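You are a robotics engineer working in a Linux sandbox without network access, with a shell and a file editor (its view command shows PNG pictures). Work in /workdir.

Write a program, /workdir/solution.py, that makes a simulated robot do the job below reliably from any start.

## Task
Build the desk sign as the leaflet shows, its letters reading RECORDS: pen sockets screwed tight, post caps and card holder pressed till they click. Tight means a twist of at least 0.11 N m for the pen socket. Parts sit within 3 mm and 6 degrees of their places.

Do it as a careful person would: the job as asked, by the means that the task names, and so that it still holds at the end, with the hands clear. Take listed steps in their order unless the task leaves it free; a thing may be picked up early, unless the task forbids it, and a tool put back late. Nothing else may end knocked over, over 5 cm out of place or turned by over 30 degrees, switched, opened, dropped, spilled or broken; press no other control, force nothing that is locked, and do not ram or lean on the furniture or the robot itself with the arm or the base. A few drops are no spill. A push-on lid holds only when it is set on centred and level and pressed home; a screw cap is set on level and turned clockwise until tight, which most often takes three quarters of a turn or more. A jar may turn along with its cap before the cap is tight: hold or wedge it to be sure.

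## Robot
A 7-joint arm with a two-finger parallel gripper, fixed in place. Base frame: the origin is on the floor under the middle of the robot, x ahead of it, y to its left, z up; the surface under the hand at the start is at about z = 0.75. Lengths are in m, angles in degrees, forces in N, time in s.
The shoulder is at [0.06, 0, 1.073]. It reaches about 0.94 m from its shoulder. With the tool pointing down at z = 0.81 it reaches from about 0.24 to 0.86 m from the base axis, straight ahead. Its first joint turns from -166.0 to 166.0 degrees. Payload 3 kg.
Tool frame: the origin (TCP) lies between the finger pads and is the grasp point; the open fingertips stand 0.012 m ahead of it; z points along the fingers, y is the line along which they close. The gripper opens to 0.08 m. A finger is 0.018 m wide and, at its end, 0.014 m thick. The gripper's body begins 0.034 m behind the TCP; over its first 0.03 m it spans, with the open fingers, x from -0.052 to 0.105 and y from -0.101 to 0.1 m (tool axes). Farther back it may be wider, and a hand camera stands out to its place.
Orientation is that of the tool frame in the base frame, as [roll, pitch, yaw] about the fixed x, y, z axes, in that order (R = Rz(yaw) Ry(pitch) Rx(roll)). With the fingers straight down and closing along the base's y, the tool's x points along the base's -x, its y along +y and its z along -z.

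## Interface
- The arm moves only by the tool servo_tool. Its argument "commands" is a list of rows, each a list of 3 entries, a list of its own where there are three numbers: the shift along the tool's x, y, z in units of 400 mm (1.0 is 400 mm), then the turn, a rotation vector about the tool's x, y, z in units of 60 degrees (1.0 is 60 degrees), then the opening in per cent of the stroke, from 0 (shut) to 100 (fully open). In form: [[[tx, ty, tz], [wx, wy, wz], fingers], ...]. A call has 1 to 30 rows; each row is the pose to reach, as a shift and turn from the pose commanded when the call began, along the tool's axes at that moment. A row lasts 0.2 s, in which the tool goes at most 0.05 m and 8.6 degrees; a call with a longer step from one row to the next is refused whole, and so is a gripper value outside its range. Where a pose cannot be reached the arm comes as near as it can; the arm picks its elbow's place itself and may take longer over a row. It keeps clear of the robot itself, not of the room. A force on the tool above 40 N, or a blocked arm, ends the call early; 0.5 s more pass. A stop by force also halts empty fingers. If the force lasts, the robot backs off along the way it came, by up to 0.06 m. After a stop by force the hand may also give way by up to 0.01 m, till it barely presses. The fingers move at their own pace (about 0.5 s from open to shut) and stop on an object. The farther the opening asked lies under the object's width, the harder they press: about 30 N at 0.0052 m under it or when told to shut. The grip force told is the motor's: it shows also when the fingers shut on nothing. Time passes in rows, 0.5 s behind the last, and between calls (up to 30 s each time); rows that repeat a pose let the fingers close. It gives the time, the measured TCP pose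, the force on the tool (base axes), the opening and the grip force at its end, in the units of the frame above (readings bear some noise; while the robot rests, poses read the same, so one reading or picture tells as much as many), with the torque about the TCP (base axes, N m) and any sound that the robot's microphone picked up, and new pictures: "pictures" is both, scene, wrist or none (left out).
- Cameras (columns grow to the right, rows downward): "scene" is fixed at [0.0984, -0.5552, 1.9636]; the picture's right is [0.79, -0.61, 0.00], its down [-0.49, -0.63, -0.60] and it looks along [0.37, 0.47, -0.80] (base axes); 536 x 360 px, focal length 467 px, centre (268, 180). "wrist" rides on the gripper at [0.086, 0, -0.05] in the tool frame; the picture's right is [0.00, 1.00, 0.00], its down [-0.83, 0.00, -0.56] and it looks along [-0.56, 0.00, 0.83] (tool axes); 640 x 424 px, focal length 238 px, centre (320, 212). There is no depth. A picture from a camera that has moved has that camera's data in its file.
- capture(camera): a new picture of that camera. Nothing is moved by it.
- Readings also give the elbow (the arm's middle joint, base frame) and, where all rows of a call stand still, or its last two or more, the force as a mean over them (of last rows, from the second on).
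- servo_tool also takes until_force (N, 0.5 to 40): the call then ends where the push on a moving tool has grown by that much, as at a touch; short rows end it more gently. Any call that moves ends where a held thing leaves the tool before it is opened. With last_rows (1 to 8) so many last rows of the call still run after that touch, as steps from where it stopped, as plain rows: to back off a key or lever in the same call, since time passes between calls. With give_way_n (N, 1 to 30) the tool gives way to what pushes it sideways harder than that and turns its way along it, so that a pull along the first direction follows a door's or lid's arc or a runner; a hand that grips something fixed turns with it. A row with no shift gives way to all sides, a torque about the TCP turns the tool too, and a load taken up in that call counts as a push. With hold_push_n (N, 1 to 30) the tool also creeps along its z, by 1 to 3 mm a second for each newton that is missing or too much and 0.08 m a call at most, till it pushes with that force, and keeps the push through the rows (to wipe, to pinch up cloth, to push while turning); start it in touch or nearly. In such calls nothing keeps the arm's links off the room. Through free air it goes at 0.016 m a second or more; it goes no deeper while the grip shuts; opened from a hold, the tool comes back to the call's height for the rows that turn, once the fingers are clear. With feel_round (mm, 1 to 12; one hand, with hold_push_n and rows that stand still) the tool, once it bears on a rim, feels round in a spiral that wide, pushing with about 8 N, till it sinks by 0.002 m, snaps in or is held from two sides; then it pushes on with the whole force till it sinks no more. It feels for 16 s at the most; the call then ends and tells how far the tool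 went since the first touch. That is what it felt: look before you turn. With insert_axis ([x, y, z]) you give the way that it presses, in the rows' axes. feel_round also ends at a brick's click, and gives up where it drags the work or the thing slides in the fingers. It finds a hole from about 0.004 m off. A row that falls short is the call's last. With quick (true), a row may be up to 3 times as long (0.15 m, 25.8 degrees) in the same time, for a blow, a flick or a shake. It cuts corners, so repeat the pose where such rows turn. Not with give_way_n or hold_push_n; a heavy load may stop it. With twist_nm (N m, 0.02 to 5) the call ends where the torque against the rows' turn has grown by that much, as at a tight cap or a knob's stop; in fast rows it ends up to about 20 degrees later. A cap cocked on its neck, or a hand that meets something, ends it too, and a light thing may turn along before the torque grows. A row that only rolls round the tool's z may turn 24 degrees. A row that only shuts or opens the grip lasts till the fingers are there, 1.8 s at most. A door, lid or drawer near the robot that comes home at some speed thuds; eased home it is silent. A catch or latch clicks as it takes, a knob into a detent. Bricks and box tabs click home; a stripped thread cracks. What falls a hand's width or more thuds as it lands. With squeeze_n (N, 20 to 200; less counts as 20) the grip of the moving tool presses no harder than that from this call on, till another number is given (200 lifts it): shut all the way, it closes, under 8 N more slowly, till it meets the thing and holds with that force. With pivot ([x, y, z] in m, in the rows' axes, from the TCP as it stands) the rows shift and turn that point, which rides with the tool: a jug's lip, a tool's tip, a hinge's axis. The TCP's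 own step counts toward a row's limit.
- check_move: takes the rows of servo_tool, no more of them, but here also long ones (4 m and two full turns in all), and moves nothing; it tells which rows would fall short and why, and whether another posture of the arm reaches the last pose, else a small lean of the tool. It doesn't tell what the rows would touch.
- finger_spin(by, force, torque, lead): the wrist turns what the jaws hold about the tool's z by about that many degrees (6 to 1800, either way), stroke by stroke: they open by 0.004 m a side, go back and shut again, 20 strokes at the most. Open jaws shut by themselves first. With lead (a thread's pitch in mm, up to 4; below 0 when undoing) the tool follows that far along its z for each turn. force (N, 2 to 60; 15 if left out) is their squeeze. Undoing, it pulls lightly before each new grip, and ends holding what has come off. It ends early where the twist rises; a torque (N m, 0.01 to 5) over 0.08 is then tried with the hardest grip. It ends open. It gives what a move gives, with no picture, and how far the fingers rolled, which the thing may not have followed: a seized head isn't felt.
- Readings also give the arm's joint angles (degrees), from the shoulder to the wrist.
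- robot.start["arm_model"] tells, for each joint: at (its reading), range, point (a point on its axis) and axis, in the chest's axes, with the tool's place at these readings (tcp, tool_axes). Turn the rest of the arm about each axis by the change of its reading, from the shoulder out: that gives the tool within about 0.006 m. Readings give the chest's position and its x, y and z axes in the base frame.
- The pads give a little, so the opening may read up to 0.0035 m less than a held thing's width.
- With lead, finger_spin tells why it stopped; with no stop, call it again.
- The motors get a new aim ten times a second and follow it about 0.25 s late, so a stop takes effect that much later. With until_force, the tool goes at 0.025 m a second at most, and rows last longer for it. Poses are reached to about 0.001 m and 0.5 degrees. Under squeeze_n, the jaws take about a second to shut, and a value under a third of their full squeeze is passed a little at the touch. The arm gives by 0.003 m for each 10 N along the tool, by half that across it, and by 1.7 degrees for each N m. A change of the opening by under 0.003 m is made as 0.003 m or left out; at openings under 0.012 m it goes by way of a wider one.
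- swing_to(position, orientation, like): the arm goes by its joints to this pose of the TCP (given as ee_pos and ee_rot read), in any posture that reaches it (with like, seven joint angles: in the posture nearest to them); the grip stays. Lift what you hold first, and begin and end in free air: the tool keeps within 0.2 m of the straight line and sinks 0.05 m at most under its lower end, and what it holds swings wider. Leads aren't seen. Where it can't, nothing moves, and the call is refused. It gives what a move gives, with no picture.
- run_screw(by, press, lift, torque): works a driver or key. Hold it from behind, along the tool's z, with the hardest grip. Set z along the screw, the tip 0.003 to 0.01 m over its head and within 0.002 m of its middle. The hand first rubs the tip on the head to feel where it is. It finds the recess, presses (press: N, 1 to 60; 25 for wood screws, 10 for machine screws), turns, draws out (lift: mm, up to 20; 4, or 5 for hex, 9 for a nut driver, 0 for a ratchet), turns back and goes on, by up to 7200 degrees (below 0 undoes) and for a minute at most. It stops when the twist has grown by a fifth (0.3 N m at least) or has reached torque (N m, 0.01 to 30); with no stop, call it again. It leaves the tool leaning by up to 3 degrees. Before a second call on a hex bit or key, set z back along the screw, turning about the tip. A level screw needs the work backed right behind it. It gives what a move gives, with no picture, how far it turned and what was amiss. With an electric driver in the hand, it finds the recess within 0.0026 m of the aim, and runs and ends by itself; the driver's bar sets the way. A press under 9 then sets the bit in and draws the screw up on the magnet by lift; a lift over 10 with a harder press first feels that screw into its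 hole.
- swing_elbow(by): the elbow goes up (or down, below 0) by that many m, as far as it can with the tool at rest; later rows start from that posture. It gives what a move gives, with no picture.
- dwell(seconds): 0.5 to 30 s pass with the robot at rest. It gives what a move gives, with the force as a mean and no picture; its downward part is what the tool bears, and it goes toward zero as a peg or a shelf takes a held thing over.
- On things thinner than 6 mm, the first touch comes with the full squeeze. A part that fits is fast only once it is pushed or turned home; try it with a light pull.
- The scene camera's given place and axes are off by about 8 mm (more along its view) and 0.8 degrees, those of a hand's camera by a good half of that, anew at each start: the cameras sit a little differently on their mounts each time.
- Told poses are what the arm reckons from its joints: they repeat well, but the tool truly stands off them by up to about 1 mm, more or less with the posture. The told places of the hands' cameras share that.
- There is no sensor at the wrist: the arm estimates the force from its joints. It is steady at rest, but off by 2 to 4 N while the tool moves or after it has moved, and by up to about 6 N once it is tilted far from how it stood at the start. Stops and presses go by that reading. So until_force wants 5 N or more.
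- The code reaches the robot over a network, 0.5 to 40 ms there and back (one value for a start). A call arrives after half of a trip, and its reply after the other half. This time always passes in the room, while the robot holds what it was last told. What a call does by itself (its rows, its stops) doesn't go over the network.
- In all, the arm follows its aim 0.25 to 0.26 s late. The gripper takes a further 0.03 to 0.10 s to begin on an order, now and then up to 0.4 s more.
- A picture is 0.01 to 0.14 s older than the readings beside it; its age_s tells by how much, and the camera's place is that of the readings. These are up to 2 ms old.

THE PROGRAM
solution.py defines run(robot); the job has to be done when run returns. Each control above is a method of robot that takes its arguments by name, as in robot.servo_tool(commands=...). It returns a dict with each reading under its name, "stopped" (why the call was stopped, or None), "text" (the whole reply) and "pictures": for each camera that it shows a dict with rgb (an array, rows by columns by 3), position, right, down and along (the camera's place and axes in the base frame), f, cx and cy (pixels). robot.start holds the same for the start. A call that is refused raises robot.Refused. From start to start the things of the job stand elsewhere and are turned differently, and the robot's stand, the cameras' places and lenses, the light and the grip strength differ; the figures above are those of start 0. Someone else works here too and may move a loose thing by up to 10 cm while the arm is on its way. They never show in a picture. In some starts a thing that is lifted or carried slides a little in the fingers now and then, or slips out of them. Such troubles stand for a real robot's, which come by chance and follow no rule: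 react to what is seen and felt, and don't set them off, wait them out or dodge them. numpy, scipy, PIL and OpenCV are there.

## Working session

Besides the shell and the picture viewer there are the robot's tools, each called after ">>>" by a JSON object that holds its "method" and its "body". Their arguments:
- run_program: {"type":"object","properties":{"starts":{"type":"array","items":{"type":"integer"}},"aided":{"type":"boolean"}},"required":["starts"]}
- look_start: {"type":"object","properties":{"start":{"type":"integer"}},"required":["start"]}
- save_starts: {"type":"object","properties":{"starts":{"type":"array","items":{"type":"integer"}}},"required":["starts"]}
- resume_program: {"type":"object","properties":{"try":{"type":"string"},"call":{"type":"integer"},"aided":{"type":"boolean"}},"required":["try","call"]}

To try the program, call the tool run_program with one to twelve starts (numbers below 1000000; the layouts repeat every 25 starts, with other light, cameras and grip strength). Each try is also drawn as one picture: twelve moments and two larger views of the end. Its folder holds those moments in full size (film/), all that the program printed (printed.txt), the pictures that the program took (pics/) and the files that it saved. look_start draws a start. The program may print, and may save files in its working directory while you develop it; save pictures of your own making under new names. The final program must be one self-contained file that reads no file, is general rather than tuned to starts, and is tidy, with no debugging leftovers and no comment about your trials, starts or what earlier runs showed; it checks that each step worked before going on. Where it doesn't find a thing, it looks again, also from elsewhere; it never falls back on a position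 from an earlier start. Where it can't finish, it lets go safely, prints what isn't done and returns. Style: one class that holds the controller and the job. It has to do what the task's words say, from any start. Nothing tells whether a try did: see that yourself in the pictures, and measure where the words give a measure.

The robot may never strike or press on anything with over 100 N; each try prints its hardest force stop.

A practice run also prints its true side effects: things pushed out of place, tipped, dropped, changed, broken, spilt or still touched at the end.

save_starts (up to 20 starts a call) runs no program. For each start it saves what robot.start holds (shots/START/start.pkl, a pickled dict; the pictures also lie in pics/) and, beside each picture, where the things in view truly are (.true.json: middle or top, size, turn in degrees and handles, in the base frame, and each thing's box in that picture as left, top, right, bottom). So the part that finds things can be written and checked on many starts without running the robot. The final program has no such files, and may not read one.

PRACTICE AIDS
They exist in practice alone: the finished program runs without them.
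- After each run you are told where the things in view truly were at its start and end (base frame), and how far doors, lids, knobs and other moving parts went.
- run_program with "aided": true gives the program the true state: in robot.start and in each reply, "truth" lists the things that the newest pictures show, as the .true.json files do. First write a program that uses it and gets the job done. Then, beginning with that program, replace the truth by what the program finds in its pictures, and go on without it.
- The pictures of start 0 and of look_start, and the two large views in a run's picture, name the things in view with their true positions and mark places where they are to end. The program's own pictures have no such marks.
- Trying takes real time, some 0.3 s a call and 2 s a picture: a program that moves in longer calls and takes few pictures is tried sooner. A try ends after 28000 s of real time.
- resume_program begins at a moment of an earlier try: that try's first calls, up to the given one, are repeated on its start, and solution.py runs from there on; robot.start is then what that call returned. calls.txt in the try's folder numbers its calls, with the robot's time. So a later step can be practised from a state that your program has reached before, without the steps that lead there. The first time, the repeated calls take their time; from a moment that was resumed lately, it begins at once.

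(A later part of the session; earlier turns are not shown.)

```bash
cd /workdir; cat src/j_job.py
```

```text
    # ------------------------------------------------------------ planning

    def cheapest(self, thing, tools, openings, costs, may_clear):
        """The best of some poses for taking a thing: its number, its cost and the things in its way."""
        near = [other for other in self.things if may_clear and other is not thing and other not in self.seated.values()
                and norm(middle(other) - middle(thing)) < 0.3]
        world, bother = self.world(thing, *near), np.array([np.inf] + [other.bother for other in near])[:, None]
        best, order = Record(cost=np.inf, number=0), np.argsort(costs)
        for some in np.split(order, range(1000, len(order), 1000)):
            if costs[some[0]] >= best.cost:
                break
            strains = self.strains(tools[some], openings[some], world, [boxes_of(other) for other in near])
            total = costs[some] + np.minimum(strains, bother).sum(0)
            k = total.argmin()
            if total[k] < best.cost:
                best = Record(cost=total[k], number=some[k], T=inverse(thing.T) @ tools[some[k]], opening=openings[some[k]],
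                              in_the_way=list(itertools.compress(near, strains[1:, k] > bother[1:, 0])))
        return best

    def plan(self, thing, seat, freely):
        """The grip to take a thing by, with its next rest unless it can go straight to the seat.

        Freely, the grip may also be askew, or need other parts to be cleared away first.
        """
        kind, options = thing.kind, grips(thing.kind)
        seating = 6 * slant_cost(options.T, seat.most_tilt if seat else 95)
        if seat:
            some, openings = np.isfinite(seating), np.broadcast_to(options.width + PLAY, seating.shape)
            seating[some] += self.strain(self.plinth.T @ seat.T @ options.T[some], openings[some], self.world(thing))
        to_go, then, stops = ways_home(kind, seating.min(0), bool(seat))
        thing.T = squared_up(thing)
        tools = thing.T @ options.T
        costs = slant_cost(tools, 65, 0.4) + to_go
        best = self.cheapest(thing, tools.reshape(-1, 4, 4), np.tile(options.width + PLAY, len(tools)), costs.ravel(), freely)
        best.then, best.rough = then[best.number % len(then)], False
        stop = max(stops, key=lambda stop: stop.side.T[2, :3] @ thing.T[2, :3])
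        if freely and best.cost > stop.cost + ASKEW + 1 and self.sunk(thing) < 5 * MM:
            tools, openings, askew = rough_grips(thing)
            rough = self.cheapest(thing, tools, openings, askew + stop.cost + ASKEW, True)
            if rough.cost < best.cost:
                best, rough.then, rough.rough = rough, stop, True
        best.least = costs.min()
        return best

    def slides(self, thing):
        """The ways to slide a part over what it rests on."""
        boxes, world, centre = boxes_of(thing), self.world(thing), middle(thing)
        if self.sunk(thing) > 3 * MM or np.ptp(corners(boxes)[:, 2]) > 60 * MM:
            return
        opening = max(np.sort(thing.kind.size)[1] - 26 * MM, 0) * (thing.kind is not PLATE)

        def room(by):
            return clearance(moved_boxes(pose(by + 3 * MM * UP)[None], boxes), world, 0)[0]

        def strain(tools, by):
            return self.strain(shifted(tools, by + 3 * MM * UP), opening, world, 7 * MM, 2 * MM)

        for poses, risk, ways, rakes in sliding_holds(thing):
            lever = (poses[:, :3, 3] + FINGERTIP * poses[:, :3, 2] - centre) @ (thing.T[:3, 2] * [1, 1, 0])
            first = risk + strain(poses, 0) + (tilt_of(poses) / 45) ** 2 + (lever / 0.015) ** 2
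            for way in ways:
                tools, costs = poses, first
                for by in np.arange(0.02, 0.11, 0.02)[:, None] * way:
                    tools, costs = tools[np.isfinite(costs)], costs[np.isfinite(costs)]
                    if (not len(tools) or room(by) < room(0) - 1.5 * MM
                            or np.ptp(self.level(centre + np.outer([0, 1], by + 0.015 * way))) > 2 * MM):
                        break
                    costs = costs + 0.4 + strain(tools, by) / 3
                    yield Record(cost=SLIDE + costs.min(), things=[thing], by=by, tool=tools[costs.argmin()],
                                 opening=opening, rakes=rakes, in_the_way=[])

    def tray_slide(self, tray, by):
        """The way to slide a tray, with the open fingers on its bare top."""
        things = [tray] + self.load(tray)
        tools = bearing_on(place(tray.T, grid(80, 20, [TRAY_TOP])), [0])
        costs = SLIDE + norm(by) / 0.1 + norm((tools - tray.T)[:, :2, 3]) / 0.1
        for shift, world in ((0 * by, self.world()), (by, self.world(*things))):
            costs += self.strain(shifted(tools, shift + 8 * MM * UP), WIDE, world, 7 * MM, 4 * MM)
        swept = moved_boxes(np.array([pose(share * by) for share in (0.5, 1)]), boxes_of(tray)[:1])
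        in_the_way = [other for other in self.things + [self.plinth]
                      if other not in things and clearance(swept, boxes_of(other), 5 * MM).min() < 5 * MM]
        return Record(cost=costs.min() + sum(other.bother for other in in_the_way), things=things,
                      by=by, tool=tools[costs.argmin()], opening=WIDE, rakes=False, in_the_way=in_the_way)

    def next_move(self, thing, seat, freely, trays=(), far_sighted=False):
        """The best way to get at a thing: a grip, or a slide of it or of one of the trays to make room.

        Far-sighted, a slide of the thing may also just make room for another.
        """
        best = self.plan(thing, seat, freely)
        least = best.least
        if best.cost < least + SLIDE + 0.5:
            return best
        moves = list(self.slides(thing))
        moves += [self.tray_slide(tray, -by * self.site[:3, 1]) for tray in trays for by in (0.12, 0.17)
                  if tray not in self.drawn and norm(middle(tray) - middle(thing)) < 0.3]
        for move in sorted(moves, key=lambda move: move.cost):
            if move.cost + least < best.cost:
                poses = [other.T for other in move.things]
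                shift_all(move.things, move.by)
                last = move.things[0] is thing and not far_sighted
                move.cost += (self.plan(thing, seat, False) if last else self.next_move(thing, seat, True)).cost
                for other, T in zip(move.things, poses):
                    other.T = T
                best = min(best, move, key=lambda move: move.cost)
        return best

    # ------------------------------------------------------------ taking and putting down

    def set_fingers(self, opening, **options):
        self.opening = min(opening, WIDE)
        self.send([self.tool] * 2, **options)

    def aim(self, thing, grip):
        """The hand's pose for a grip, its fingers level where they nearly are."""
        T = thing.T @ grip.T
        return spun(T, T[:3, 3], unit(np.cross(T[:3, 1], UP)), np.degrees(T[2, 1])) if abs(T[2, 1]) < 0.05 else T

    def take(self, thing, grip, label=None):
        kind, world = thing.kind, self.world(thing)
        tool = self.aim(thing, grip)
        spare = clearance(moved_boxes(tool[None], finger_boxes(grip.opening)), world[1:], 6 * MM)[0]
        self.opening = min(grip.opening + 2 * max(spare - 2 * MM, 0), WIDE)
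        away = way_out(tool)
        above = corners(boxes_of(thing))[:, 2].max() - tool[2, 3] + 28 * MM
        self.travel(shifted(tool, above * away))
        self.make_sure_of(thing, self.snap())
        if label and turn_right_way(thing, label)[1]:
            raise Trouble(f'the {kind.name} is the other way round')
        tool = self.aim(thing, grip)
        if not np.isfinite(tightness(tool[None], grip.opening, world, least=-1.5 * MM)[0]):
            raise Trouble(f'the {kind.name} has moved')
        self.settle(shifted(tool, (above - 10 * MM) * away), 1 * MM, 1)
        if self.creep(tool, 9, 4 * MM) and norm((tool - self.tool)[:3, 3]) > 3 * MM:
            self.rise(above)
            self.forget(thing)
            raise Trouble(f'the fingers met something at the {kind.name}')
        self.refit(thing, self.snap(), 4)
        self.settle(self.aim(thing, grip), 1.2 * MM, 1)
        self.set_fingers(0, squeeze_n=kind.squeeze)
        thing.width = min(face.width for face in kind.faces) if grip.rough else grip.opening - PLAY
        if not thing.width - 4.5 * MM < self.gap < grip.opening - PLAY + 2 * MM:
            self.forget(thing)
            raise Trouble(f'the fingers did not close on the {kind.name}')
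        thing.in_hand, thing.felt = self.between_fingers(inverse(self.tool) @ thing.T, kind), False
        self.held = thing
        self.rise(self.sunk(thing) + 12 * MM, 8 * MM)
        self.sidestep()

    def sidestep(self):
        """Takes the hand and what it holds out from under anything that overhangs them."""
        steps = grid(9, 9)
        columns = np.array([shifted(self.tool, step + lift * UP) for step in steps for lift in np.arange(0, 0.1, 0.01)])
        gaps = clearance(moved_boxes(columns, self.movers()), self.world(), 6 * MM).reshape(len(steps), -1)
        here = gaps[len(steps) // 2]
        if here.min() < min(here[0] - 0.5 * MM, 4 * MM):
            self.settle(shifted(self.tool, steps[(gaps.min(1) - 0.01 * norm(steps)).argmax()]), 1 * MM, 1)

    def between_fingers(self, seen, kind):
        """A part's pose in the hand once the pads have squared and centred it."""
        faces = [face for face in kind.faces if abs(face.width - 1.5 * MM - self.gap) < 3.5 * MM]
        if not faces:
            return seen
        frames = seen @ np.vstack([kind.twins @ face.frame for face in faces])
        frame = frames[np.abs(frames[:, 1, 1]).argmax()]
        T = nudged(seen, np.r_[0, 0, 0, np.cross(frame[:3, 1], [0, np.sign(frame[1, 1]), 0])], place(seen, kind.centre))
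        return shifted(T, [0, -place(T, kind.centre)[1], 0])

    def sunk(self, thing):
        """How far a thing has to rise to be out of what it stands in."""
        boxes, world = boxes_of(thing), self.world(thing, *[top for top in self.fixtures if top.kind is LEAFLET])
        lifts = np.arange(0, 0.07, 0.002)
        gaps = clearance(moved_boxes(np.array([pose(lift * UP) for lift in lifts]), boxes), world, MM)
        return lifts[np.argmax(gaps > 0)]

    def check_hold(self, view):
        """Fits the held thing's pose in the hand to a picture; it may have slid or turned."""
        thing, axes = self.held, self.tool[:3, :3]
        kind, blockers = thing.kind, self.blockers(thing)
        T, thing.score = sighted(kind, thing.T, view, blockers, (3, 0.3, 0.5) if thing.felt else (1, 0.3, 1.5), (0.5, 1.5, 0.5), axes)
        found = [(thing.score, thing.score, T)]
        across = unit(np.cross(middle(thing) - view.T[:3, 3], axes[:, 1]))
        shifts = np.vstack([np.outer(np.arange(-8, 8.1, 0.6), way) for way in (across, UP)]) * MM
        for sag in (0, 12, 24, 36, -12) if thing.score < 0.8 else ():
            turns = [spun(shifted(thing.T, -sag * MM * UP), self.tool[:3, 3], axes[:, 1], angle)
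                     for angle in (range(-9, 10, 3) if sag else range(-30, 31, 3))]
            start = best_start(kind, turns, [view], blockers, shifts, 120, False)[0]
            other, match = sighted(kind, start, view, blockers, (3, 0.3, 4), (0.5, 10, 0.5), axes)
            moved = norm(turn_between(T, other)) / 200 + norm((other - T)[:3] @ [*kind.centre, 1]) / 0.2
            found.append((match - moved - 0.06 - 0.1 * thing.felt, match, other))
        _, thing.score, thing.T = max(found, key=lambda fitted: fitted[0])
        thing.in_hand, thing.felt = inverse(self.tool) @ thing.T, False
        read(thing, view, blockers)

    def feel_slide(self, height):
        """Takes it that the held thing has slid in the fingers, as it bears with its pose at this height."""
        thing = self.held
        thing.T = shifted(thing.T, (height - thing.T[2, 3]) * UP)
        thing.in_hand, thing.felt = inverse(self.tool) @ thing.T, True

    def carry(self, goal, room):
        """Takes the held thing to a pose with some room under it, the last of the way down by feel."""
        tool = goal @ inverse(self.held.in_hand)
        if norm((tool - self.tool)[:3, 3]) > 10 * MM or norm(turn_between(self.tool, tool)) > 8:
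            self.travel(shifted(tool, SAG * UP), 6 * MM)
        if self.creep(tool, 9, 4 * MM):
            self.feel_slide(goal[2, 3] - room)
            self.rise(room, 8 * MM)
        else:
            self.settle(tool, 1 * MM)

    def let_go(self):
        self.ease_off()
        thing, self.held = self.held, None
        thing.T = self.tool @ thing.in_hand
        self.set_fingers(self.gap + PLAY + 1.5 * MM)
        self.rise(max(corners(boxes_of(thing))[:, 2].max() - self.tool[2, 3], 0) + 30 * MM, 10 * MM)

    def slide(self, move):
        """Draws a part or a tray along with the fingertips."""
        thing, tool, self.opening = move.things[0], move.tool, move.opening
        is_tray, before = thing in self.trays, middle(thing)
        self.travel(shifted(tool, 25 * MM * UP), 1 * MM)
        if not is_tray:
            self.make_sure_of(thing, self.snap())
            tool = shifted(tool, middle(thing) - before)
        self.settle(shifted(tool, 15 * MM * UP), 1 * MM, 1)
        if move.rakes:
            self.creep(tool, 9, 3 * MM)
            self.creep(shifted(self.tool, move.by + 4 * MM * unit(move.by)), 12, 3 * MM)
            shift_all(move.things, move.by)
        elif self.creep(shifted(tool, -6 * MM * UP), 5, 1 * MM):
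            push = dict(hold_push_n=22 if is_tray else 7, insert_axis=(-self.tool[2, :3]).tolist())
            self.send([self.tool] * 6, **push)
            self.send(waypoints(self.tool, shifted(self.tool, move.by), stride=6 * MM), **push)
            shift_all(move.things, move.by)
        self.rise(0.05)
        if is_tray:
            self.drawn.setdefault(thing, before)
            self.follow_up(thing, [self.look_near(thing.T, (0, 0, 0), (0, -40, 260))])
        else:
            self.make_sure_of(thing, self.snap(), 20)

    def free_spots(self, reach):
        """Points of the bare desk in front, up to reach (mm) aside: first those with room that are handy."""
        spots = place(self.site, np.array([(x, y, 0) for x in range(-reach, reach + 1, 40) for y in (-180, -220, -260)]) * MM)
        room = np.minimum(point_gaps(spots, self.world()[1:]).min(1), 0.09)
        cramped = np.maximum(0.56 - norm(spots[:, :2]), 0)
        return spots[np.argsort(cramped - room + 0.02 * norm(spots - self.tool[:3, 3]) + (room < 0.05))]

    def resting_place(self, rest, reach):
        """Where on the free desk to let the held thing go, turned for the next grip, and how it then rests."""
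        thing, world, opening = self.held, self.world(), self.gap + PLAY
        _, side, flat = lay_down(thing, rest.side)
        best = (np.inf, None)
        for spot in self.free_spots(reach)[:24:2]:
            stands = pose(spot) @ spins(15)
            tools = stands @ side @ inverse(thing.in_hand)
            cost = self.strain(tools, opening, world, 4 * MM, -2 * MM)
            cost += np.array([norm(turn_between(self.tool, T)) for T in tools]) / 180
            cost += np.minimum(self.strain(stands @ rest.side.T @ rest.grip, opening, world), 20)
            best = min(best, (cost.min(), stands[cost.argmin()]), key=lambda pair: pair[0])
            if best[0] < 6:
                break
        if best[1] is None:
            raise Trouble(f'the {thing.kind.name} cannot be put down so')
        return best[1] @ side, best[1] @ flat

    def put_aside(self, rest, reach=400):
        """Puts the held thing down on the free desk."""
        thing = self.held
        for _ in range(3):
            goal, flat = self.resting_place(rest, reach)
            self.carry(shifted(goal, 14 * MM * UP), 14 * MM)
            self.check_hold(self.snap())
            if norm(turn_between(thing.T, goal)) < 6:
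                break
        self.creep(shifted(goal, 6 * MM * UP) @ inverse(thing.in_hand), 9, 4 * MM)
        self.creep(shifted(goal, -12 * MM * UP) @ inverse(thing.in_hand), 6, 0.7 * MM)
        flat = shifted(flat, (middle(thing) - place(flat, thing.kind.centre)) * [1, 1, 0])
        self.let_go()
        thing.T = flat
        self.make_sure_of(thing, self.snap())

    # ------------------------------------------------------------ seating

    def seat_seen(self, seat, view):
        """The seat's pose as a picture from close by shows it."""
        T, hosts = self.plinth.T @ seat.T, [self.seated[host] for host in seat.hosts]
        if hosts:
            for host in hosts:
                self.refit(host, view, 4)
            off = [(host.T - self.plinth.T @ place_of.T)[:3, 3] for host, place_of in zip(hosts, seat.hosts)]
            return shifted(T, np.clip(np.mean(off, 0), -MM, MM) * [1, 1, 0])
        near = norm(PLINTH.edges[:, :3] - seat.T[:3, 3]) < 0.06
        rims = make_shape([PLINTH.edges[near]], [PLINTH.boxes])
        blockers = boxes_of(*self.things)
        blockers[:, 3, :3] += 1.5 * MM
        return fit(rims, self.plinth.T, [view], blockers, (1, 1, 0.01, 0.01, 0.01, 0.01), (3, 2, 2))[0] @ seat.T

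    def bring_over(self, seat):
        """Holds the thing just over its seat; gives the thing's pose when it is in."""
        thing, checked = self.held, False
        tools = self.plinth.T @ seat.T @ thing.kind.twins @ inverse(thing.in_hand)
        cost = self.strain(tools, self.gap + PLAY, self.world(), 4 * MM, -1 * MM)
        cost += np.array([norm(turn_between(self.tool, T)) for T in tools]) / 240
        cost += norm(((tools @ CAMERA) - self.plinth.T)[:, :2, 3]) / 0.1
        cost[1:] += 4 * (thing.kind in (PLATE, PACK))       # these keep their fronts to the front
        if not np.isfinite(cost.min()):
            raise Trouble(f'the {thing.kind.name} cannot be seated as it is held')
        twin = thing.kind.twins[cost.argmin()]
        goal = self.plinth.T @ seat.T @ twin
        over = (seat.depth + 14 * MM) * UP
        for _ in range(4):
            self.carry(shifted(goal, over), 14 * MM)
            view = self.snap()
            self.check_hold(view)
            if self.follow_up(self.plinth, [view], False) < 0.3 and not checked:
                self.check_plinth()
                goal, checked = self.plinth.T @ seat.T @ twin, True
                continue
            goal = self.seat_seen(seat, view) @ twin
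            if norm((shifted(goal, over) - thing.T)[:3, 3]) < 3 * MM and norm(turn_between(thing.T, goal)) < 3:
                return goal
        raise Trouble(f'the {thing.kind.name} does not come over its seat')

    def insert(self, seat, proud=0.0):
        """Sets the held thing into its seat, but for so many mm; gives the hand's pose when it is home."""
        thing = self.held
        for feel in (2.5, 4, 5):
            goal = self.bring_over(seat)
            tool = goal @ inverse(thing.in_hand)
            self.settle(shifted(tool, (seat.depth + 4 * MM) * UP), 0.4 * MM, 2)
            self.creep(shifted(tool, -2 * MM * UP))
            if (self.tool - tool)[2, 3] > (proud + 1.5) * MM:
                self.send([self.tool] * 3, hold_push_n=10, feel_round=feel, insert_axis=(-self.tool[2, :3]).tolist())
                self.creep(shifted(self.tool, ((tool - self.tool)[2, 3] - 2 * MM) * UP))
            if (self.tool - tool)[2, 3] < (proud + 2) * MM:
                return tool
            if (self.tool - tool)[2, 3] > seat.depth + 1.5 * MM:
                self.feel_slide(goal[2, 3] + seat.depth)
            self.rise(goal[2, 3] + seat.depth + 14 * MM - thing.T[2, 3], 8 * MM)
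        raise Trouble(f'the {thing.kind.name} does not go in')

    def press(self, seat):
        """Sets the held thing on its seat and presses it till it clicks."""
        thing, self.clicked = self.held, False
        self.insert(seat, 3)
        self.send([self.tool] * 12, hold_push_n=30)
        if not self.clicked:
            self.let_go()
            top = shifted(self.tool, place(self.plinth.T @ seat.T, thing.kind.size * UP) + FINGERTIP * UP - self.tool[:3, 3])
            self.set_fingers(0)
            self.travel(hand(top[:3, 3] + 10 * MM * UP, yaw_and_lean(top)[0]), 1 * MM)
            self.creep(shifted(self.tool, -14 * MM * UP))
            self.send([self.tool] * 12, hold_push_n=30)
            if not self.clicked:
                self.creep(shifted(self.tool, -4 * MM * UP), 12, 0.5 * MM)
            self.rise(0.04)
        if not self.clicked:
            raise Trouble(f'the {thing.kind.name} did not click')
        self.fastened.add(seat)

    def screw(self, seat):
        """Sets the held thing on its stud and turns it till it is tight."""
        thing, tool = self.held, self.insert(seat, 4.5)
        self.settle(shifted(tool, (self.tool - tool)[2, 3] * UP), 0.7 * MM, 1)
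        self.held, thing.T, rolled = None, self.plinth.T @ seat.T, 0
        for _ in range(3):
            self.note(self.robot.finger_spin(by=1080, force=15, torque=0.16, lead=1.25))
            rolled += self.reply.get('fingers rolled', 0)
            if self.reply['stopped']:
                break
        self.opening = self.gap
        self.rise(0.05, 10 * MM)
        self.check_plinth()
        if rolled < 1000 or rolled > 3000:
            self.forget(thing)
            raise Trouble(f'the {thing.kind.name} did not take the thread')
        self.fastened.add(seat)

    def misfit(self, thing, seat):
        """How far a part is from its seat, as a share of what the leaflet allows."""
        goal = self.plinth.T @ seat.T
        angle = min(norm(turn_between(thing.T, T)) for T in goal @ thing.kind.twins)
        if thing.kind.round:
            angle = np.degrees(np.arccos(min(thing.T[2, 2], 1)))
        return max(norm(middle(thing) - place(goal, thing.kind.centre)) / (3 * MM), angle / 6)

    def sits(self, thing, seat, view):
        """Whether a picture shows the part in its seat."""
        self.follow_up(self.plinth, [view], False)
        thing.T = self.plinth.T @ seat.T
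        seen = self.refit(thing, view, 6) and self.misfit(thing, seat) < 2
        if not (seen and thing.kind.wobble > 1):
            thing.T = self.plinth.T @ seat.T
        return seen

    def seat_held(self, seat):
        """Brings the held thing home, lets it go and sees that it sits."""
        thing = self.held
        self.tried += [seat] * (seat not in self.tried)
        getattr(self, seat.how)(seat)
        self.seated[seat] = thing
        if self.held:
            self.let_go()
        if seat in self.fastened:
            thing.T = self.plinth.T @ seat.T
        elif not (self.sits(thing, seat, self.snap())
                  or any(self.sits(thing, seat, view) for view in self.look_round(middle(thing), 80, 240, 3))):
            self.forget(thing)
            raise Trouble(f'the {thing.kind.name} does not seem to sit')

    def handle(self, thing, seat):
        """Brings a thing one step nearer to its seat or, with no seat, out of the way."""
        kind, move = thing.kind, self.next_move(thing, seat, bool(seat), self.trays * bool(seat))
        for slack in (0, 1.5 * MM, 3 * MM) if seat else ():
            if not np.isfinite(move.cost):
                self.slack = slack
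                move = self.next_move(thing, seat, True, self.trays, True)
        if not np.isfinite(move.cost):
            thing.bother = np.inf
            if seat:
                self.forget(thing)
            raise Trouble(f'there is no room to take the {kind.name}')
        if move.in_the_way:
            self.handle(move.in_the_way[0], None)
        elif hasattr(move, 'by'):
            self.slide(move)
        else:
            self.take(thing, move, seat.label if seat and len(kind.ways) > 1 and (kind.tells or kind.prints) else None)
            if move.then:
                self.put_aside(move.then, 400 if seat else 120)
            else:
                self.seat_held(seat)

    def work_on(self, seat):
        self.slack = 0.0
        if self.held and self.held.kind is seat.kind:
            self.seat_held(seat)
            return
        thing = self.choose(seat)
        if seat.how == 'insert' and self.misfit(thing, seat) < 0.8 + thing.kind.wobble / 3:
            self.seated[seat] = thing
        else:
            self.handle(thing, seat)

    def loose(self, kind):
        return [thing for thing in self.things if thing.kind is kind and thing not in self.seated.values()]

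    def choose(self, seat):
        """A loose part for the seat, known well enough to be taken."""
        kind = seat.kind
        if kind is LETTER or not self.loose(kind) or self.last in self.lost[-1:]:
            self.seek(kind)
        loose = self.loose(kind)
        if not loose:
            raise Trouble(f'no {kind.name} is to be seen')
        if kind is LETTER:
            self.last = self.choose_letter(loose, seat)
            return self.last
        if self.last not in loose:
            self.last = min(loose, key=lambda thing: self.plan(thing, seat, False).cost if len(loose) > 1 else 0)
            if kind.hides_itself:
                self.look_again(self.last)
        thing = self.last
        if len(kind.ways) > 1 and (kind.tells or kind.prints):
            self.inspect(thing, lambda: turn_right_way(thing)[0] > 0.3)
            turn_right_way(thing)
        return thing

    def choose_letter(self, loose, seat):
        """The block that reads as the seat's letter, with all the open seats in mind."""
        seats = [seat] + [other for other in SEATS if other.kind is LETTER and other not in (seat, *self.seated)]
        for _ in range(len(loose)):
            worth = np.array([[thing.evidence[:, LETTER.labels.index(other.label)].max() for other in seats] for thing in loose])
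            worth[:, 0] = np.where(worth[:, 0] > 1, 1.05, 1) * worth[:, 0]
            rows, columns = linear_sum_assignment(-worth)
            thing = loose[rows[columns.argmin()]]
            if self.last in loose and LETTER.labels[self.last.evidence.max(0).argmax()] == seat.label:
                thing = self.last

            def sure():
                best = thing.evidence.max(0)
                return (turn_right_way(thing, seat.label)[0] > 0.6
                        and best[LETTER.labels.index(seat.label)] > max(np.sort(best)[-2] + 0.6, 1.0))
            self.inspect(thing, sure)
            if sure():
                return thing
        raise Trouble(f'no letter reads {seat.label}')

    def recover(self):
        """Gets the hand clear after some trouble, and empty if what it holds can be put down."""
        thing = self.held
        if not thing:
            self.set_fingers(self.gap + 6 * MM)
            self.rise(0.04)
            return
        self.rise(self.sunk(thing) + 10 * MM, 8 * MM)
        stops = ways_home(thing.kind, np.zeros(len(grips(thing.kind).cost)), False)[2]
        self.put_aside(min(stops, key=lambda rest: lay_down(thing, rest.side)[0]))

    def attempt(self, step, *details):
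        """Does a step, and recovers if it goes wrong."""
        for action in (lambda: step(*details), self.recover):
            try:
                return action()
            except (Trouble, self.robot.Refused) as trouble:
                print(trouble)

    def look_over(self):
        """Looks the sign over from the front; what isn't seen in its seat is no longer taken for home."""
        views = self.tour([((0.6 * x, 0), (x, -130)) for x in (120, 0, -120)], 250)
        self.follow_up(self.plinth, views)
        self.review(views)

    def open_seats(self):
        return [seat for seat in SEATS if seat not in self.seated]

    def build(self):
        """Works through the leaflet till each part is seen to be home, or a seat has had its tries."""
        tries = dict.fromkeys(SEATS, 15)
        for _ in range(3):
            while self.open_seats():
                seat = self.open_seats()[0]
                if tries[seat] <= 0:
                    return
                self.attempt(self.work_on, seat)
                tries[seat] -= 1 if self.loose(seat.kind) else 3
            self.attempt(self.look_over)
            if not self.open_seats():
                return

    def push_back(self, tray):
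        """Slides a tray back to where it stood."""
        by = self.drawn[tray] - middle(tray)
        if norm(by) > 15 * MM:
            move = self.tray_slide(tray, by * min(0.175 / norm(by), 1))
            if not np.isfinite(move.cost) or move.in_the_way:
                raise Trouble('a tray cannot be pushed back')
            self.slide(move)

    def leave(self):
        """Sets down what the hand still holds, and takes the hand clear of the desk."""
        if self.held:
            self.travel(shifted(self.tool, self.free_spots(400)[0] + 0.15 * UP - self.tool[:3, 3]))
            self.creep(shifted(self.tool, -0.16 * UP), stride=4 * MM)
            self.let_go()
        self.travel(self.site @ hand((0, -0.2, 0.25), 90))

    def run(self):
        try:
            self.find_plinth()
            self.survey()
        except (Trouble, self.robot.Refused) as trouble:
            print(trouble)
        else:
            self.build()
            for tray in 2 * list(self.drawn) * (not self.held):
                self.attempt(self.push_back, tray)
            self.attempt(self.leave)
        undone = [f'{seat.kind.name} {seat.label}'.strip() for seat in self.open_seats()]
        print('not done: ' + ', '.join(undone) if undone else 'the sign is built')


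def run(robot):
    SignBuilder(robot).run()
```

```bash
cd /workdir; cat src/h_motion.py src/i_look.py
```

```text
# ---------------------------------------------------------------- the controller and the job

TOUR = [((0, -170), (0, -230)), ((-230, -130), (-200, -230)), ((-380, -90), (-400, -200)), ((-380, 80), (-410, 0)),
        ((-380, 170), (-390, 180)), ((-280, 170), (-280, 170)), ((-260, 50), (-230, -10)), ((260, 50), (230, -10)),
        ((280, 190), (270, 180)), ((380, 190), (380, 190)), ((380, 60), (410, 0)), ((380, -90), (400, -190)),
        ((230, -110), (200, -200))]     # seen from the plinth (mm): where the camera looks, and from where
SAG = 25 * MM       # how far a carried part may have slid down in the fingers unnoticed


class Trouble(Exception):
    """A step did not go as it should."""


class SignBuilder:
    def __init__(self, robot):
        self.robot = robot
        self.arm = arm_model(robot.start)
        self.opening = WIDE                 # what the fingers were last told
        self.mount = np.eye(4)              # the camera's true pose, from its told one
        self.site = None                    # where the plinth stood at first
        self.plinth, self.trays = None, []
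        self.drawn = {}                     # the trays that were drawn forward, with where they stood
        self.fixtures = []                  # plinth, trays and leaflet
        self.things = []                    # the parts, as far as they are found
        self.held = None
        self.seated = {}                    # by seat, the parts that are home
        self.tried = []                     # the seats that a part was brought to
        self.fastened = set()               # the seats where a part was screwed tight or clicked
        self.lost = []                      # the parts that weren't where they seemed to be
        self.last = None                    # the part that was handled last
        self.slack = 0.0                    # how much of the margin round things is given up in a tight place
        self.clicked = False
        self.gains = np.ones(3)             # what makes the camera's colours true
        self.note(robot.start)

    # ------------------------------------------------------------ moving

    def note(self, reply):
        self.reply, self.gap = reply, reply['finger_gap']
        self.joints = np.array(reply['joint angles'])
        self.clicked |= any(sound in str(reply.get('heard')) for sound in ('click', 'snap'))
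        self.tool = pose(reply['ee_pos'], Rotation.from_euler('xyz', reply['ee_rot'], degrees=True).as_matrix())
        if self.held:
            self.held.T = self.tool @ self.held.in_hand

    def send(self, poses, **options):
        """One call that takes the hand through the poses; gives why it stopped early, if so."""
        steps = inverse(self.tool) @ np.array(poses)
        turns = Rotation.from_matrix(steps[:, :3, :3]).as_rotvec(degrees=True)
        rows = [[(step[:3, 3] / 0.4).tolist(), (angle / 60).tolist(), float(100 * self.opening / WIDE)]
                for step, angle in zip(steps, turns)]
        self.note(self.robot.servo_tool(commands=rows, **options))
        if self.held and self.gap < max(self.held.width - 4.5 * MM, 1 * MM):
            thing, self.held = self.held, None
            self.forget(thing)
            raise Trouble(f'the {thing.kind.name} slipped out')
        return self.reply['stopped']

    def settle(self, goal, within, tries=2):
        """Takes up what the hand is off its goal."""
        for _ in range(tries):
            if norm((goal - self.tool)[:3, 3]) > within or norm(turn_between(self.tool, goal)) > within / (2 * MM):
                self.send([*waypoints(self.tool, goal), goal])

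    def follow_path(self, path):
        for k in range(0, len(path), 22):
            some = path[k:k + 22]
            if self.send([*some, some[-1]]):
                raise Trouble(f"the arm was {self.reply['stopped']}")
            if norm((some[-1] - self.tool)[:3, 3]) > 15 * MM:
                raise Trouble('the arm fell short')

    def creep(self, goal, force=7, stride=1.5 * MM, **options):
        """Goes slowly to the goal; tells whether it met something on the way."""
        path = waypoints(self.tool, goal, stride=stride, swing=1.0)
        return any(self.send(path[k:k + 30], until_force=force, **options) for k in range(0, len(path), 30))

    def ease_off(self):
        """Takes back the push with which the hand bears down."""
        if self.reply['ft_force'][2] > 4:
            self.send([shifted(self.tool, 0.45 * MM * self.reply['ft_force'][2] * UP)] * 2)

    def rise(self, by, stride=0.02):
        self.ease_off()
        self.follow_path(waypoints(self.tool, shifted(self.tool, by * UP), stride=stride))

    def blockers(self, *left_out):
        """The boxes of everything that stands on the desk or is in the hand."""
        things = [thing for thing in self.fixtures + self.things if thing not in left_out]
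        return np.vstack([moved_boxes(self.site, SURROUNDINGS[1:]), boxes_of(*things)])

    def world(self, *left_out):
        """The boxes that the hand has to keep clear of: also under the caps, and where a lost part was."""
        eaves = [moved_boxes(thing.T, block(25, 25, -64, 0)) for thing in self.seated.values() if thing.kind is CAP]
        ghosts = [thing for kind in filter(self.missing, PARTS)
                  for thing in [thing for thing in self.lost if thing.kind is kind][-self.missing(kind):]]
        boxes = np.vstack([self.blockers(self.held, *left_out), boxes_of(*ghosts), *eaves])
        boxes[:, 3, :3] = np.maximum(boxes[:, 3, :3] - self.slack, 2.5 * MM)
        return np.vstack([moved_boxes(self.site, SURROUNDINGS[:1]), boxes])

    def haze(self, less=0):
        """The layer over the desk in which parts that aren't found may stand."""
        height = max([70] + [kind.size[2] / MM + 30 for kind in filter(self.missing, PARTS)])
        return block(3000, 3000, 0, height - less, self.site)

    def load_boxes(self):
        return moved_boxes(self.held.in_hand, self.held.kind.boxes) if self.held else NO_BOXES

    def movers(self):
        """The boxes of the hand and of what it holds, in the tool's frame."""
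        return np.vstack([HAND_BODY, finger_boxes(max(self.gap, self.opening)), self.load_boxes()])

    def route(self, goal):
        """The lowest way up, across and down to the goal that is clear and within the joints' range."""
        world, movers = self.world(), self.movers()
        if norm((goal - self.tool)[:2, 3]) > 0.12:
            world = np.vstack([world, self.haze()])
            movers = np.vstack([movers, moved_boxes(pose(-SAG * self.tool[2, :3]), self.load_boxes())])
        lowest = max(goal[2, 3], self.tool[2, 3])
        for height in lowest + np.array([0, 1, 2, 3, 4, 5, 6, 8, 10, 13, 16, 20]) * 0.015:
            a, b = (shifted(T, (height - T[2, 3]) * UP) for T in (self.tool, goal))
            upright = [hand(T[:3, 3], yaw_and_lean(T)[0]) for T in (a, b)]
            for long_way, stops in itertools.product((False, True), ([a, b], [a, *upright, b])):
                across = np.vstack([waypoints(p, q, long_way and 2 * k + 2 == len(stops), 0.015)
                                    for k, (p, q) in enumerate(zip(stops, stops[1:]))])
                if clearance(moved_boxes(across, movers), world, 8 * MM).min() < 8 * MM:
                    continue
                legs = [waypoints(p, q, long_way and 2 * k == len(stops))
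                        for k, (p, q) in enumerate(zip([self.tool, *stops], [*stops, goal]))
                        if not np.allclose(p, q, atol=1e-4)]
                path = np.vstack(legs or [goal[None]])
                trail, miss = follow(self.arm, [self.joints], path[:, None])
                room = joint_room(self.arm, np.vstack([self.joints, trail[:, 0]]))
                if (miss < 0.003 and room.min() >= min(2, room[0] - 0.5)
                        and arm_clearance(self.arm, trail[:, 0], self.world()).min() > 0):
                    return path
        return None

    def raise_elbow(self):
        """Brings the elbow back up where it has drifted aside."""
        upright = postures(self.arm, [self.tool])[0]
        sunk = forward(self.arm, upright)[2][0, 3, 2] - forward(self.arm, self.joints[None])[2][0, 3, 2]
        if sunk > 0.015:
            self.note(self.robot.swing_elbow(by=float(sunk)))

    def travel(self, goal, within=2 * MM):
        path = self.route(goal)
        if path is None:
            home = self.site @ hand((0, -0.2, 0.25), 90)
            detour = self.route(home)
            if detour is not None:
                self.follow_path(detour)
            self.raise_elbow()
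            path = self.route(goal)
        if path is None:
            raise Trouble('the arm has no clear way there')
        top = len(path) - 1 - path[::-1, 2, 3].round(4).argmax()
        far = norm((goal - self.tool)[:2, 3]) > 0.05 or norm(turn_between(self.tool, goal)) > 20
        if far:
            self.follow_path(path[:top + 1])
            self.raise_elbow()
            path = waypoints(self.tool, goal) if top + 1 < len(path) else []
        self.follow_path(path)
        self.settle(goal, within)

    def strains(self, tools, opening, world, others, *room):
        """What each pose of the hand costs: in the world and for the joints, then by each of the others."""
        costs = np.zeros((1 + len(others), len(tools)))
        costs[0], opening = tightness(tools, opening, world, *room), np.broadcast_to(opening, len(tools))
        free = np.flatnonzero(np.isfinite(costs[0]))
        if len(free):
            rough = (tools[free, :3] * [20, 20, 20, 100]).round().reshape(len(free), -1)
            _, some, like = np.unique(rough + 0.0, axis=0, return_index=True, return_inverse=True)
            q, spare = postures(self.arm, tools[free[some]])
            above = follow(self.arm, q, [shifted(tools[free[some]], 0.05 * k * UP) for k in (1, 2)])[0][-1]
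            spare = np.minimum(spare, joint_room(self.arm, above))
            costs[0, free] += np.where(spare > 4, 2 * np.maximum(1 - spare / 20, 0) ** 2, np.inf)[like.ravel()]
            for cost, boxes in zip(costs, [world, *others]):
                cost[free] += np.where(arm_clearance(self.arm, q, boxes) > 8 * MM, 0, np.inf)[like.ravel()]
            for cost, boxes in zip(costs[1:], others):
                cost[free] += tightness(tools[free], opening[free], boxes, *room)
        return costs

    def strain(self, tools, opening, world, *room):
        return self.strains(tools, opening, world, [], *room)[0]

    # ------------------------------------------------------------ looking

    def snap(self):
        view = make_view(self.robot.capture(camera='wrist')['pictures']['wrist'], self.tool, self.gap)
        view.T, view.gains = view.told @ self.mount, self.gains
        return view

    def look_at(self, point, eye, yaw=None, tilt=-15):
        """A picture of the point from the eye, or from as near to it as the hand gets."""
        inward = unit((self.arm.points[0] - eye) * [1, 1, 0])
        moves = np.array([back * inward + up * UP for back in (0, 0.03, 0.06, 0.1, 0.15)
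                          for up in (0, 0.025, 0.05, 0.08, 0.12)])
        now = yaw_and_lean(self.tool)[0] if yaw is None else yaw
        angles = np.array(list(itertools.product(range(-180, 180, 15), range(-30, 31, 15))))
        tools = np.tile([hand((0, 0, 0), now + a, b) for a, b in angles], (len(moves), 1, 1, 1))
        tools[..., :3, 3] = eye + moves[:, None] - (tools @ CAMERA)[..., :3, 3]
        sight = unit(np.einsum('mi,maij->maj', point - eye - moves, (tools @ CAMERA)[..., :3, :3]))
        cost = (norm(moves)[:, None] / 0.03 + (norm(sight - unit(np.array([0, -0.15, 1]))) / 0.4) ** 4
                + np.abs(angles[:, 0]) / (120 if yaw is None else 30) + np.abs(angles[:, 1] - tilt) / 30)
        world = self.world()
        cost += 5 * np.array([hidden(eye + move, point[None], world, -2 * MM) for move in moves])
        order = np.argsort(cost.ravel())[:1500]
        tools, cost = tools.reshape(-1, 4, 4)[order], cost.ravel()[order]
        world = np.vstack([world, self.haze(40)])
        best = (np.inf, None)
        for k in range(0, len(cost), 50):
            if cost[k] < best[0]:
                total = cost[k:k + 50] + self.strain(tools[k:k + 50], WIDE, world, 20 * MM, 10 * MM)
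                best = min(best, (total.min(), k + total.argmin()), key=lambda pair: pair[0])
        if best[1] is None:
            raise Trouble('the hand cannot get a look there')
        if not self.held:
            self.opening = WIDE
        self.travel(tools[best[1]], 6 * MM)
        return self.snap()

    def look_near(self, frame, point, eye, **how):
        """As look_at, with the places in mm in some frame."""
        return self.look_at(place(frame, np.array(point) * MM), place(frame, np.array(eye) * MM), **how)

    def find_plinth(self):
        """Finds the plinth, and with it the camera's true place on the hand."""
        picture = self.robot.start['pictures']['scene']
        for eye in ((0, -100, 270), (0, -160, 330), (0, -60, 240)):
            self.site = site = plinth_site(picture)
            self.fixtures = [make_thing(LEAFLET, site @ at(-10, 120))]
            front = heading(site[:3, 1])
            views = [self.look_near(site, (0, 0, 20), eye, yaw=front, tilt=0)]
            turns = [site @ turn('z', angle) for angle in range(-10, 11)]
            T = best_start(PLINTH, turns, views, NO_BOXES, grid(70, 2), 200)[0]
            T, match = fit(PLINTH, T, views, NO_BOXES, FREE[:3] + FLAT[3:])
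            self.site = shifted(T, (DESK - T[2, 3]) * UP)
            if match > 0.5:
                break
            picture = self.robot.capture(camera='scene')['pictures']['scene']
        else:
            raise Trouble('the plinth is not to be seen')
        self.fixtures = [make_thing(LEAFLET, self.site @ at(-10, 140))]
        for eye, yaw, tilt in (((0, -150, 170), 0, 15), ((-90, -50, 200), -70, 0), ((0, -30, 230), 0, -30),
                               ((90, -50, 200), 70, 0), ((20, 20, 220), 150, -15)):
            views.append(self.look_near(self.site, (0, -25, 20), eye, yaw=front + yaw, tilt=tilt))
        self.site, self.mount = fit_mount(PLINTH, self.site, views)
        self.plinth = make_thing(PLINTH, self.site)
        self.fixtures.append(self.plinth)

    def tour(self, stops, height):
        """Pictures of the desk from the stops that the hand can get to."""
        views = []
        for point, eye in stops:
            try:
                views.append(self.look_near(self.site, (*point, 0), (*eye, height)))
            except Trouble:
                continue
        return views

    def survey(self):
        """Finds the trays, the leaflet and the parts."""
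        views, found = self.tour(TOUR, 270), []
        for kind, T in ((LETTER_TRAY, at(-325, 15)), (FITTINGS_TRAY, at(325, 15)), (LEAFLET, at(-10, 152))):
            turns = [self.site @ T @ turn('z', angle) for angle in np.arange(-15, 15.1, 1.5)]
            T = best_start(kind, turns, views, NO_BOXES, grid(36, 3), 60)[0]
            found.append(make_thing(kind, *fit(kind, T, views, NO_BOXES, FLAT, (5, 4, 3, 2, 2))))
        self.trays, self.fixtures = found[:2], found + [self.plinth]
        self.balance(views)
        self.search(views, PARTS)

    def balance(self, views):
        """Takes the camera's colour cast and brightness from the trays and the desk."""
        def colour(points):
            return np.median(np.vstack([sample(view.rgb, project(view, points)[None])[0][in_sight(view, points, NO_BOXES)]
                                        for view in views]), 0)
        self.gains[:] = WOOD / colour(np.vstack([place(tray.T, grid(100, 20, (TRAY_TOP,))) for tray in self.trays]))
        desk = place(self.site @ at(0, -210), grid(80, 10) * [5, 1, 1])
        self.gains *= min(DESK_SHADE / (self.gains * colour(desk)).mean(), 1)

    def missing(self, kind):
        return kind.count - sum(thing.kind is kind for thing in self.things)

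    def adopt(self, guesses, least, views):
        """Takes the best of the guesses for true, as far as such parts are missing; what was wrong before counts less."""
        guesses = list(guesses)
        for thing in guesses:
            thing.worth = thing.score - 0.1 * sum(alike(thing, other) for other in self.lost)
        for thing in sorted(guesses, key=lambda guess: -guess.worth):
            if (min(thing.score, thing.worth + 0.1) > least and self.missing(thing.kind)
                    and not any(overlap(thing, other) for other in self.things)):
                blockers = self.blockers()
                self.things.append(thing)
                for view in views:
                    read(thing, view, blockers)

    def level(self, points, grow=0.0):
        """The height of the desk, tray or plinth at the points."""
        z = np.full(points.shape[:-1], self.site[2, 3])
        for top in self.fixtures:
            if top.kind is not LEAFLET:
                half = top.kind.boxes[0, 3, :3]
                over = (np.abs(place(inverse(top.T), points)[..., :2]) < half[:2] + grow).all(-1)
                z = np.where(over, np.maximum(z, top.T[2, 3] + 2 * half[2]), z)
        return z

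    def levels(self, point):
        """The heights on which a part near the point may rest."""
        return sorted({float(self.level(point, grow)) for grow in (-0.015, 0, 0.015)})

    def at_rest(self, thing):
        """Whether a thing could lie so: not sunk into what bears it, and not in the air."""
        boxes = boxes_of(thing)[None]
        return (middle(thing)[2] > self.level(middle(thing)) + 1 * MM and clearance(boxes, self.world(), 5 * MM)[0] < 5 * MM
                and clearance(boxes, moved_boxes(self.site, SURROUNDINGS[1:]), 0)[0] > -8 * MM)

    def search(self, views, kinds):
        """Finds the parts of these kinds that are missing and that the views show."""
        blockers = self.blockers()
        berths = [(kind, self.trays[tray].T @ T) for tray, kind, T in BERTHS]
        berths += [(seat.kind, self.plinth.T @ seat.T) for seat in self.tried if seat not in self.seated]
        self.adopt([refined(kind, T, best_views(views, kind, T, blockers, 5), blockers)
                    for kind, T in berths if kind in kinds and self.missing(kind)], 0.3, views)
        x, y = np.meshgrid(np.arange(-600, 560, 4), np.arange(-400, 360, 4))
        points = place(self.site, np.dstack([x, y, 0 * x]) * MM)
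        points[..., 2] = self.level(points)
        blockers, guesses = self.blockers(), []
        for kind in filter(self.missing, kinds):
            spots = itertools.chain(*zip(*(colour_spots(kind, points, height * MM, views, blockers) for height in kind.probes)))
            for count, spot in enumerate(itertools.islice(spots, 20), 1):
                guesses += filter(self.at_rest, guess_at(kind, spot, self.levels(spot), views, blockers))
                good = {tuple(np.round(middle(g) / 0.02)) for g in guesses if g.kind is kind and g.score > 0.55}
                if count >= self.missing(kind) + 3 and len(good) >= self.missing(kind):
                    break
        self.adopt(guesses, 0.45, views)
        for kind in filter(self.missing, kinds):
            free = [g for g in guesses if g.kind is kind and not any(overlap(g, o) for o in self.things)]
            for guess in sorted(free, key=lambda g: -g.score)[:2]:
                self.adopt(filter(self.at_rest, guess_leaning(kind, middle(guess), views, self.blockers())), 0.45, views)

    def look_round(self, point, radius, height, count):
        """Pictures of a point from several sides."""
        x, y, _ = place(inverse(self.site), point) / MM
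        turns = np.radians(-90 + 360 * np.arange(count) / count)
        return self.tour([((x, y), (x + radius * np.cos(a), y + radius * np.sin(a))) for a in turns], height)

    def seek(self, kind):
        """Looks for missing parts: where one was last, then all over the desk."""
        places = [middle(thing) for thing in self.lost if thing.kind is kind]
        for wide in (False, True) if places else (True,):
            if self.missing(kind):
                views = self.tour(TOUR[::-1], 230) if wide else self.look_round(places[-1], 80, 220, 3)
                for top in (self.plinth, *self.trays):
                    self.follow_up(top, views)
                self.review(views)
                self.search(views, PARTS)

    def forget(self, thing):
        self.things.remove(thing)
        self.lost.append(thing)
        self.seated = {seat: other for seat, other in self.seated.items() if other is not thing}

    def review(self, views):
        """Forgets the things that the views should show well and don't."""
        fast = [self.seated.get(seat) for seat in self.fastened]
        for thing in [thing for thing in self.things if thing is not self.held and thing not in fast]:
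            kind, blockers = thing.kind, self.blockers(thing)
            some = [view for view in best_views(views, kind, thing.T, blockers, 3) if norm(view.T[:3, 3] - middle(thing)) < 0.35
                    and edges_in_view(kind, thing.T, view, blockers).share > 0.6]
            if len(some) > 1 and fit(kind, thing.T, some, blockers, (1, 1, 1, 2, 2, 2), (3, 2, 2))[1] < 0.25:
                self.forget(thing)

    def load(self, top):
        """The parts that stand on the plinth or on a tray."""
        return [thing for thing in self.things if thing is not self.held
                and (np.abs(place(inverse(top.T), middle(thing))[:2]) < top.kind.boxes[0, 3, :2]).all()]

    def follow_up(self, top, views, far=True):
        """Fits the plinth or a tray to new pictures, and moves all that stands on it along."""
        load = self.load(top)
        fixed = {thing: seat.T for seat, thing in self.seated.items()} if top is self.plinth else {
            thing: inverse(top.T) @ thing.T for thing in load}
        edges = np.vstack([top.kind.edges[:0]] + [moved_edges(T, thing.kind.edges) for thing, T in fixed.items()])
        shape = make_shape([top.kind.edges, edges[edges[:, 2] > 2 * top.kind.boxes[0, 3, 2]]],
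                           [block(1, 1, 0, 1), top.kind.boxes[1:], *(moved_boxes(T, thing.kind.boxes) for thing, T in fixed.items())], True)
        blockers = self.blockers(top, *fixed)
        shown = sorted(((edges_in_view(shape, top.T, view, blockers).X, view) for view in views), key=lambda pair: -len(pair[0]))
        views = [view for points, view in shown[:6] if len(points) > (150 if far else 40)]
        if not views:
            return 0.0
        T, match = fit(shape, top.T, views, blockers, FLAT, (5, 4, 3, 2, 2))
        for enough, shifts, angles in ((0.8, grid(9, 1), np.arange(-3, 4)), (0.4 * far, grid(105, 3), np.arange(-15, 16, 1.5))):
            if match < enough:
                turns = [spun(top.T, shown[0][0].mean(0), UP, angle) for angle in angles]
                start = best_start(shape, turns, views[:2], blockers, shifts, 150)[0]
                other, better = fit(shape, start, views, blockers, FLAT, (5, 4, 3, 2, 2))
                if better > 1.1 * match:
                    T, match = other, better
        if match > 0.3:
            for thing in load:
                thing.T = T @ inverse(top.T) @ thing.T
            top.T = T
        return match

    def check_plinth(self):
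        """Looks at the whole plinth, which may have moved."""
        front = heading(self.plinth.T[:3, 1])
        views = [self.look_near(self.plinth.T, (0, -20, 20), (0, -110, 250), yaw=front, tilt=0)]
        if self.follow_up(self.plinth, views) < 0.35:
            raise Trouble('the plinth is not where it was')

    def refit(self, thing, view, reach=12):
        """Fits a thing that is at rest to one more picture; tells whether it may be there."""
        kind, blockers, turning = thing.kind, self.blockers(thing), (thing.kind.wobble, thing.kind.wobble, 5)
        if edges_in_view(kind, thing.T, view, blockers).share < 0.25:
            return True
        T, thing.score = sighted(kind, thing.T, view, blockers, (1.5, 1.5, 0.6), turning)
        if thing.score < 0.8:
            angles = np.linspace(-reach, reach, 7) * 0.04 / norm(kind.size) if abs(thing.T[2, 2]) < 0.97 or not kind.round else [0]
            turns, shifts = [spun(thing.T, middle(thing), UP, angle) for angle in angles], grid(reach, 0.75)
            if leans_in_hole(kind, thing.T):
                turns, shifts = leanings(kind, thing.T), grid(1.5, 1.5)
            start = best_start(kind, turns, [view], blockers, shifts, 120)[0]
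            other, match = sighted(kind, start, view, blockers, (3, 3, 0.6), turning)
            if match > 1.2 * thing.score + 0.05:
                T, thing.score = other, match
        if thing.score > 0.33:
            thing.T = shifted(T, (thing.T[2, 3] - T[2, 3]) * UP)
            read(thing, view, blockers)
        return thing.score > 0.33

    def make_sure_of(self, thing, view, reach=12):
        if not self.refit(thing, view, reach):
            self.forget(thing)
            raise Trouble(f'the {thing.kind.name} is not where it was')

    def look_again(self, thing):
        """Finds out from close by which way up a part lies."""
        kind, views, blockers = thing.kind, self.look_round(middle(thing), 70, 160, 3), self.blockers(thing)
        guesses = [refined(kind, thing.T, views, blockers)]
        guesses += filter(self.at_rest, guess_at(kind, middle(thing), self.levels(middle(thing)), views, blockers))
        thing.T = max(guesses, key=lambda guess: guess.score).T

    def inspect(self, thing, sure):
        """Looks at a thing's telling faces, one after the other, till sure() holds."""
        normals = [thing.T[:3, 2], -thing.T[:3, 2]] + [thing.T[:3, 1], -thing.T[:3, 1]] * bool(thing.kind.prints)
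        sights = [unit(normal + 0.9 * UP) for normal in normals if normal[2] > -0.5]
        for sight in sorted(sights, key=lambda sight: norm(middle(thing) + 0.15 * sight - self.tool[:3, 3])):
            if sure():
                break
            try:
                view = self.look_at(middle(thing), middle(thing) + 0.15 * sight)
            except Trouble:
                continue
            self.make_sure_of(thing, view)
```

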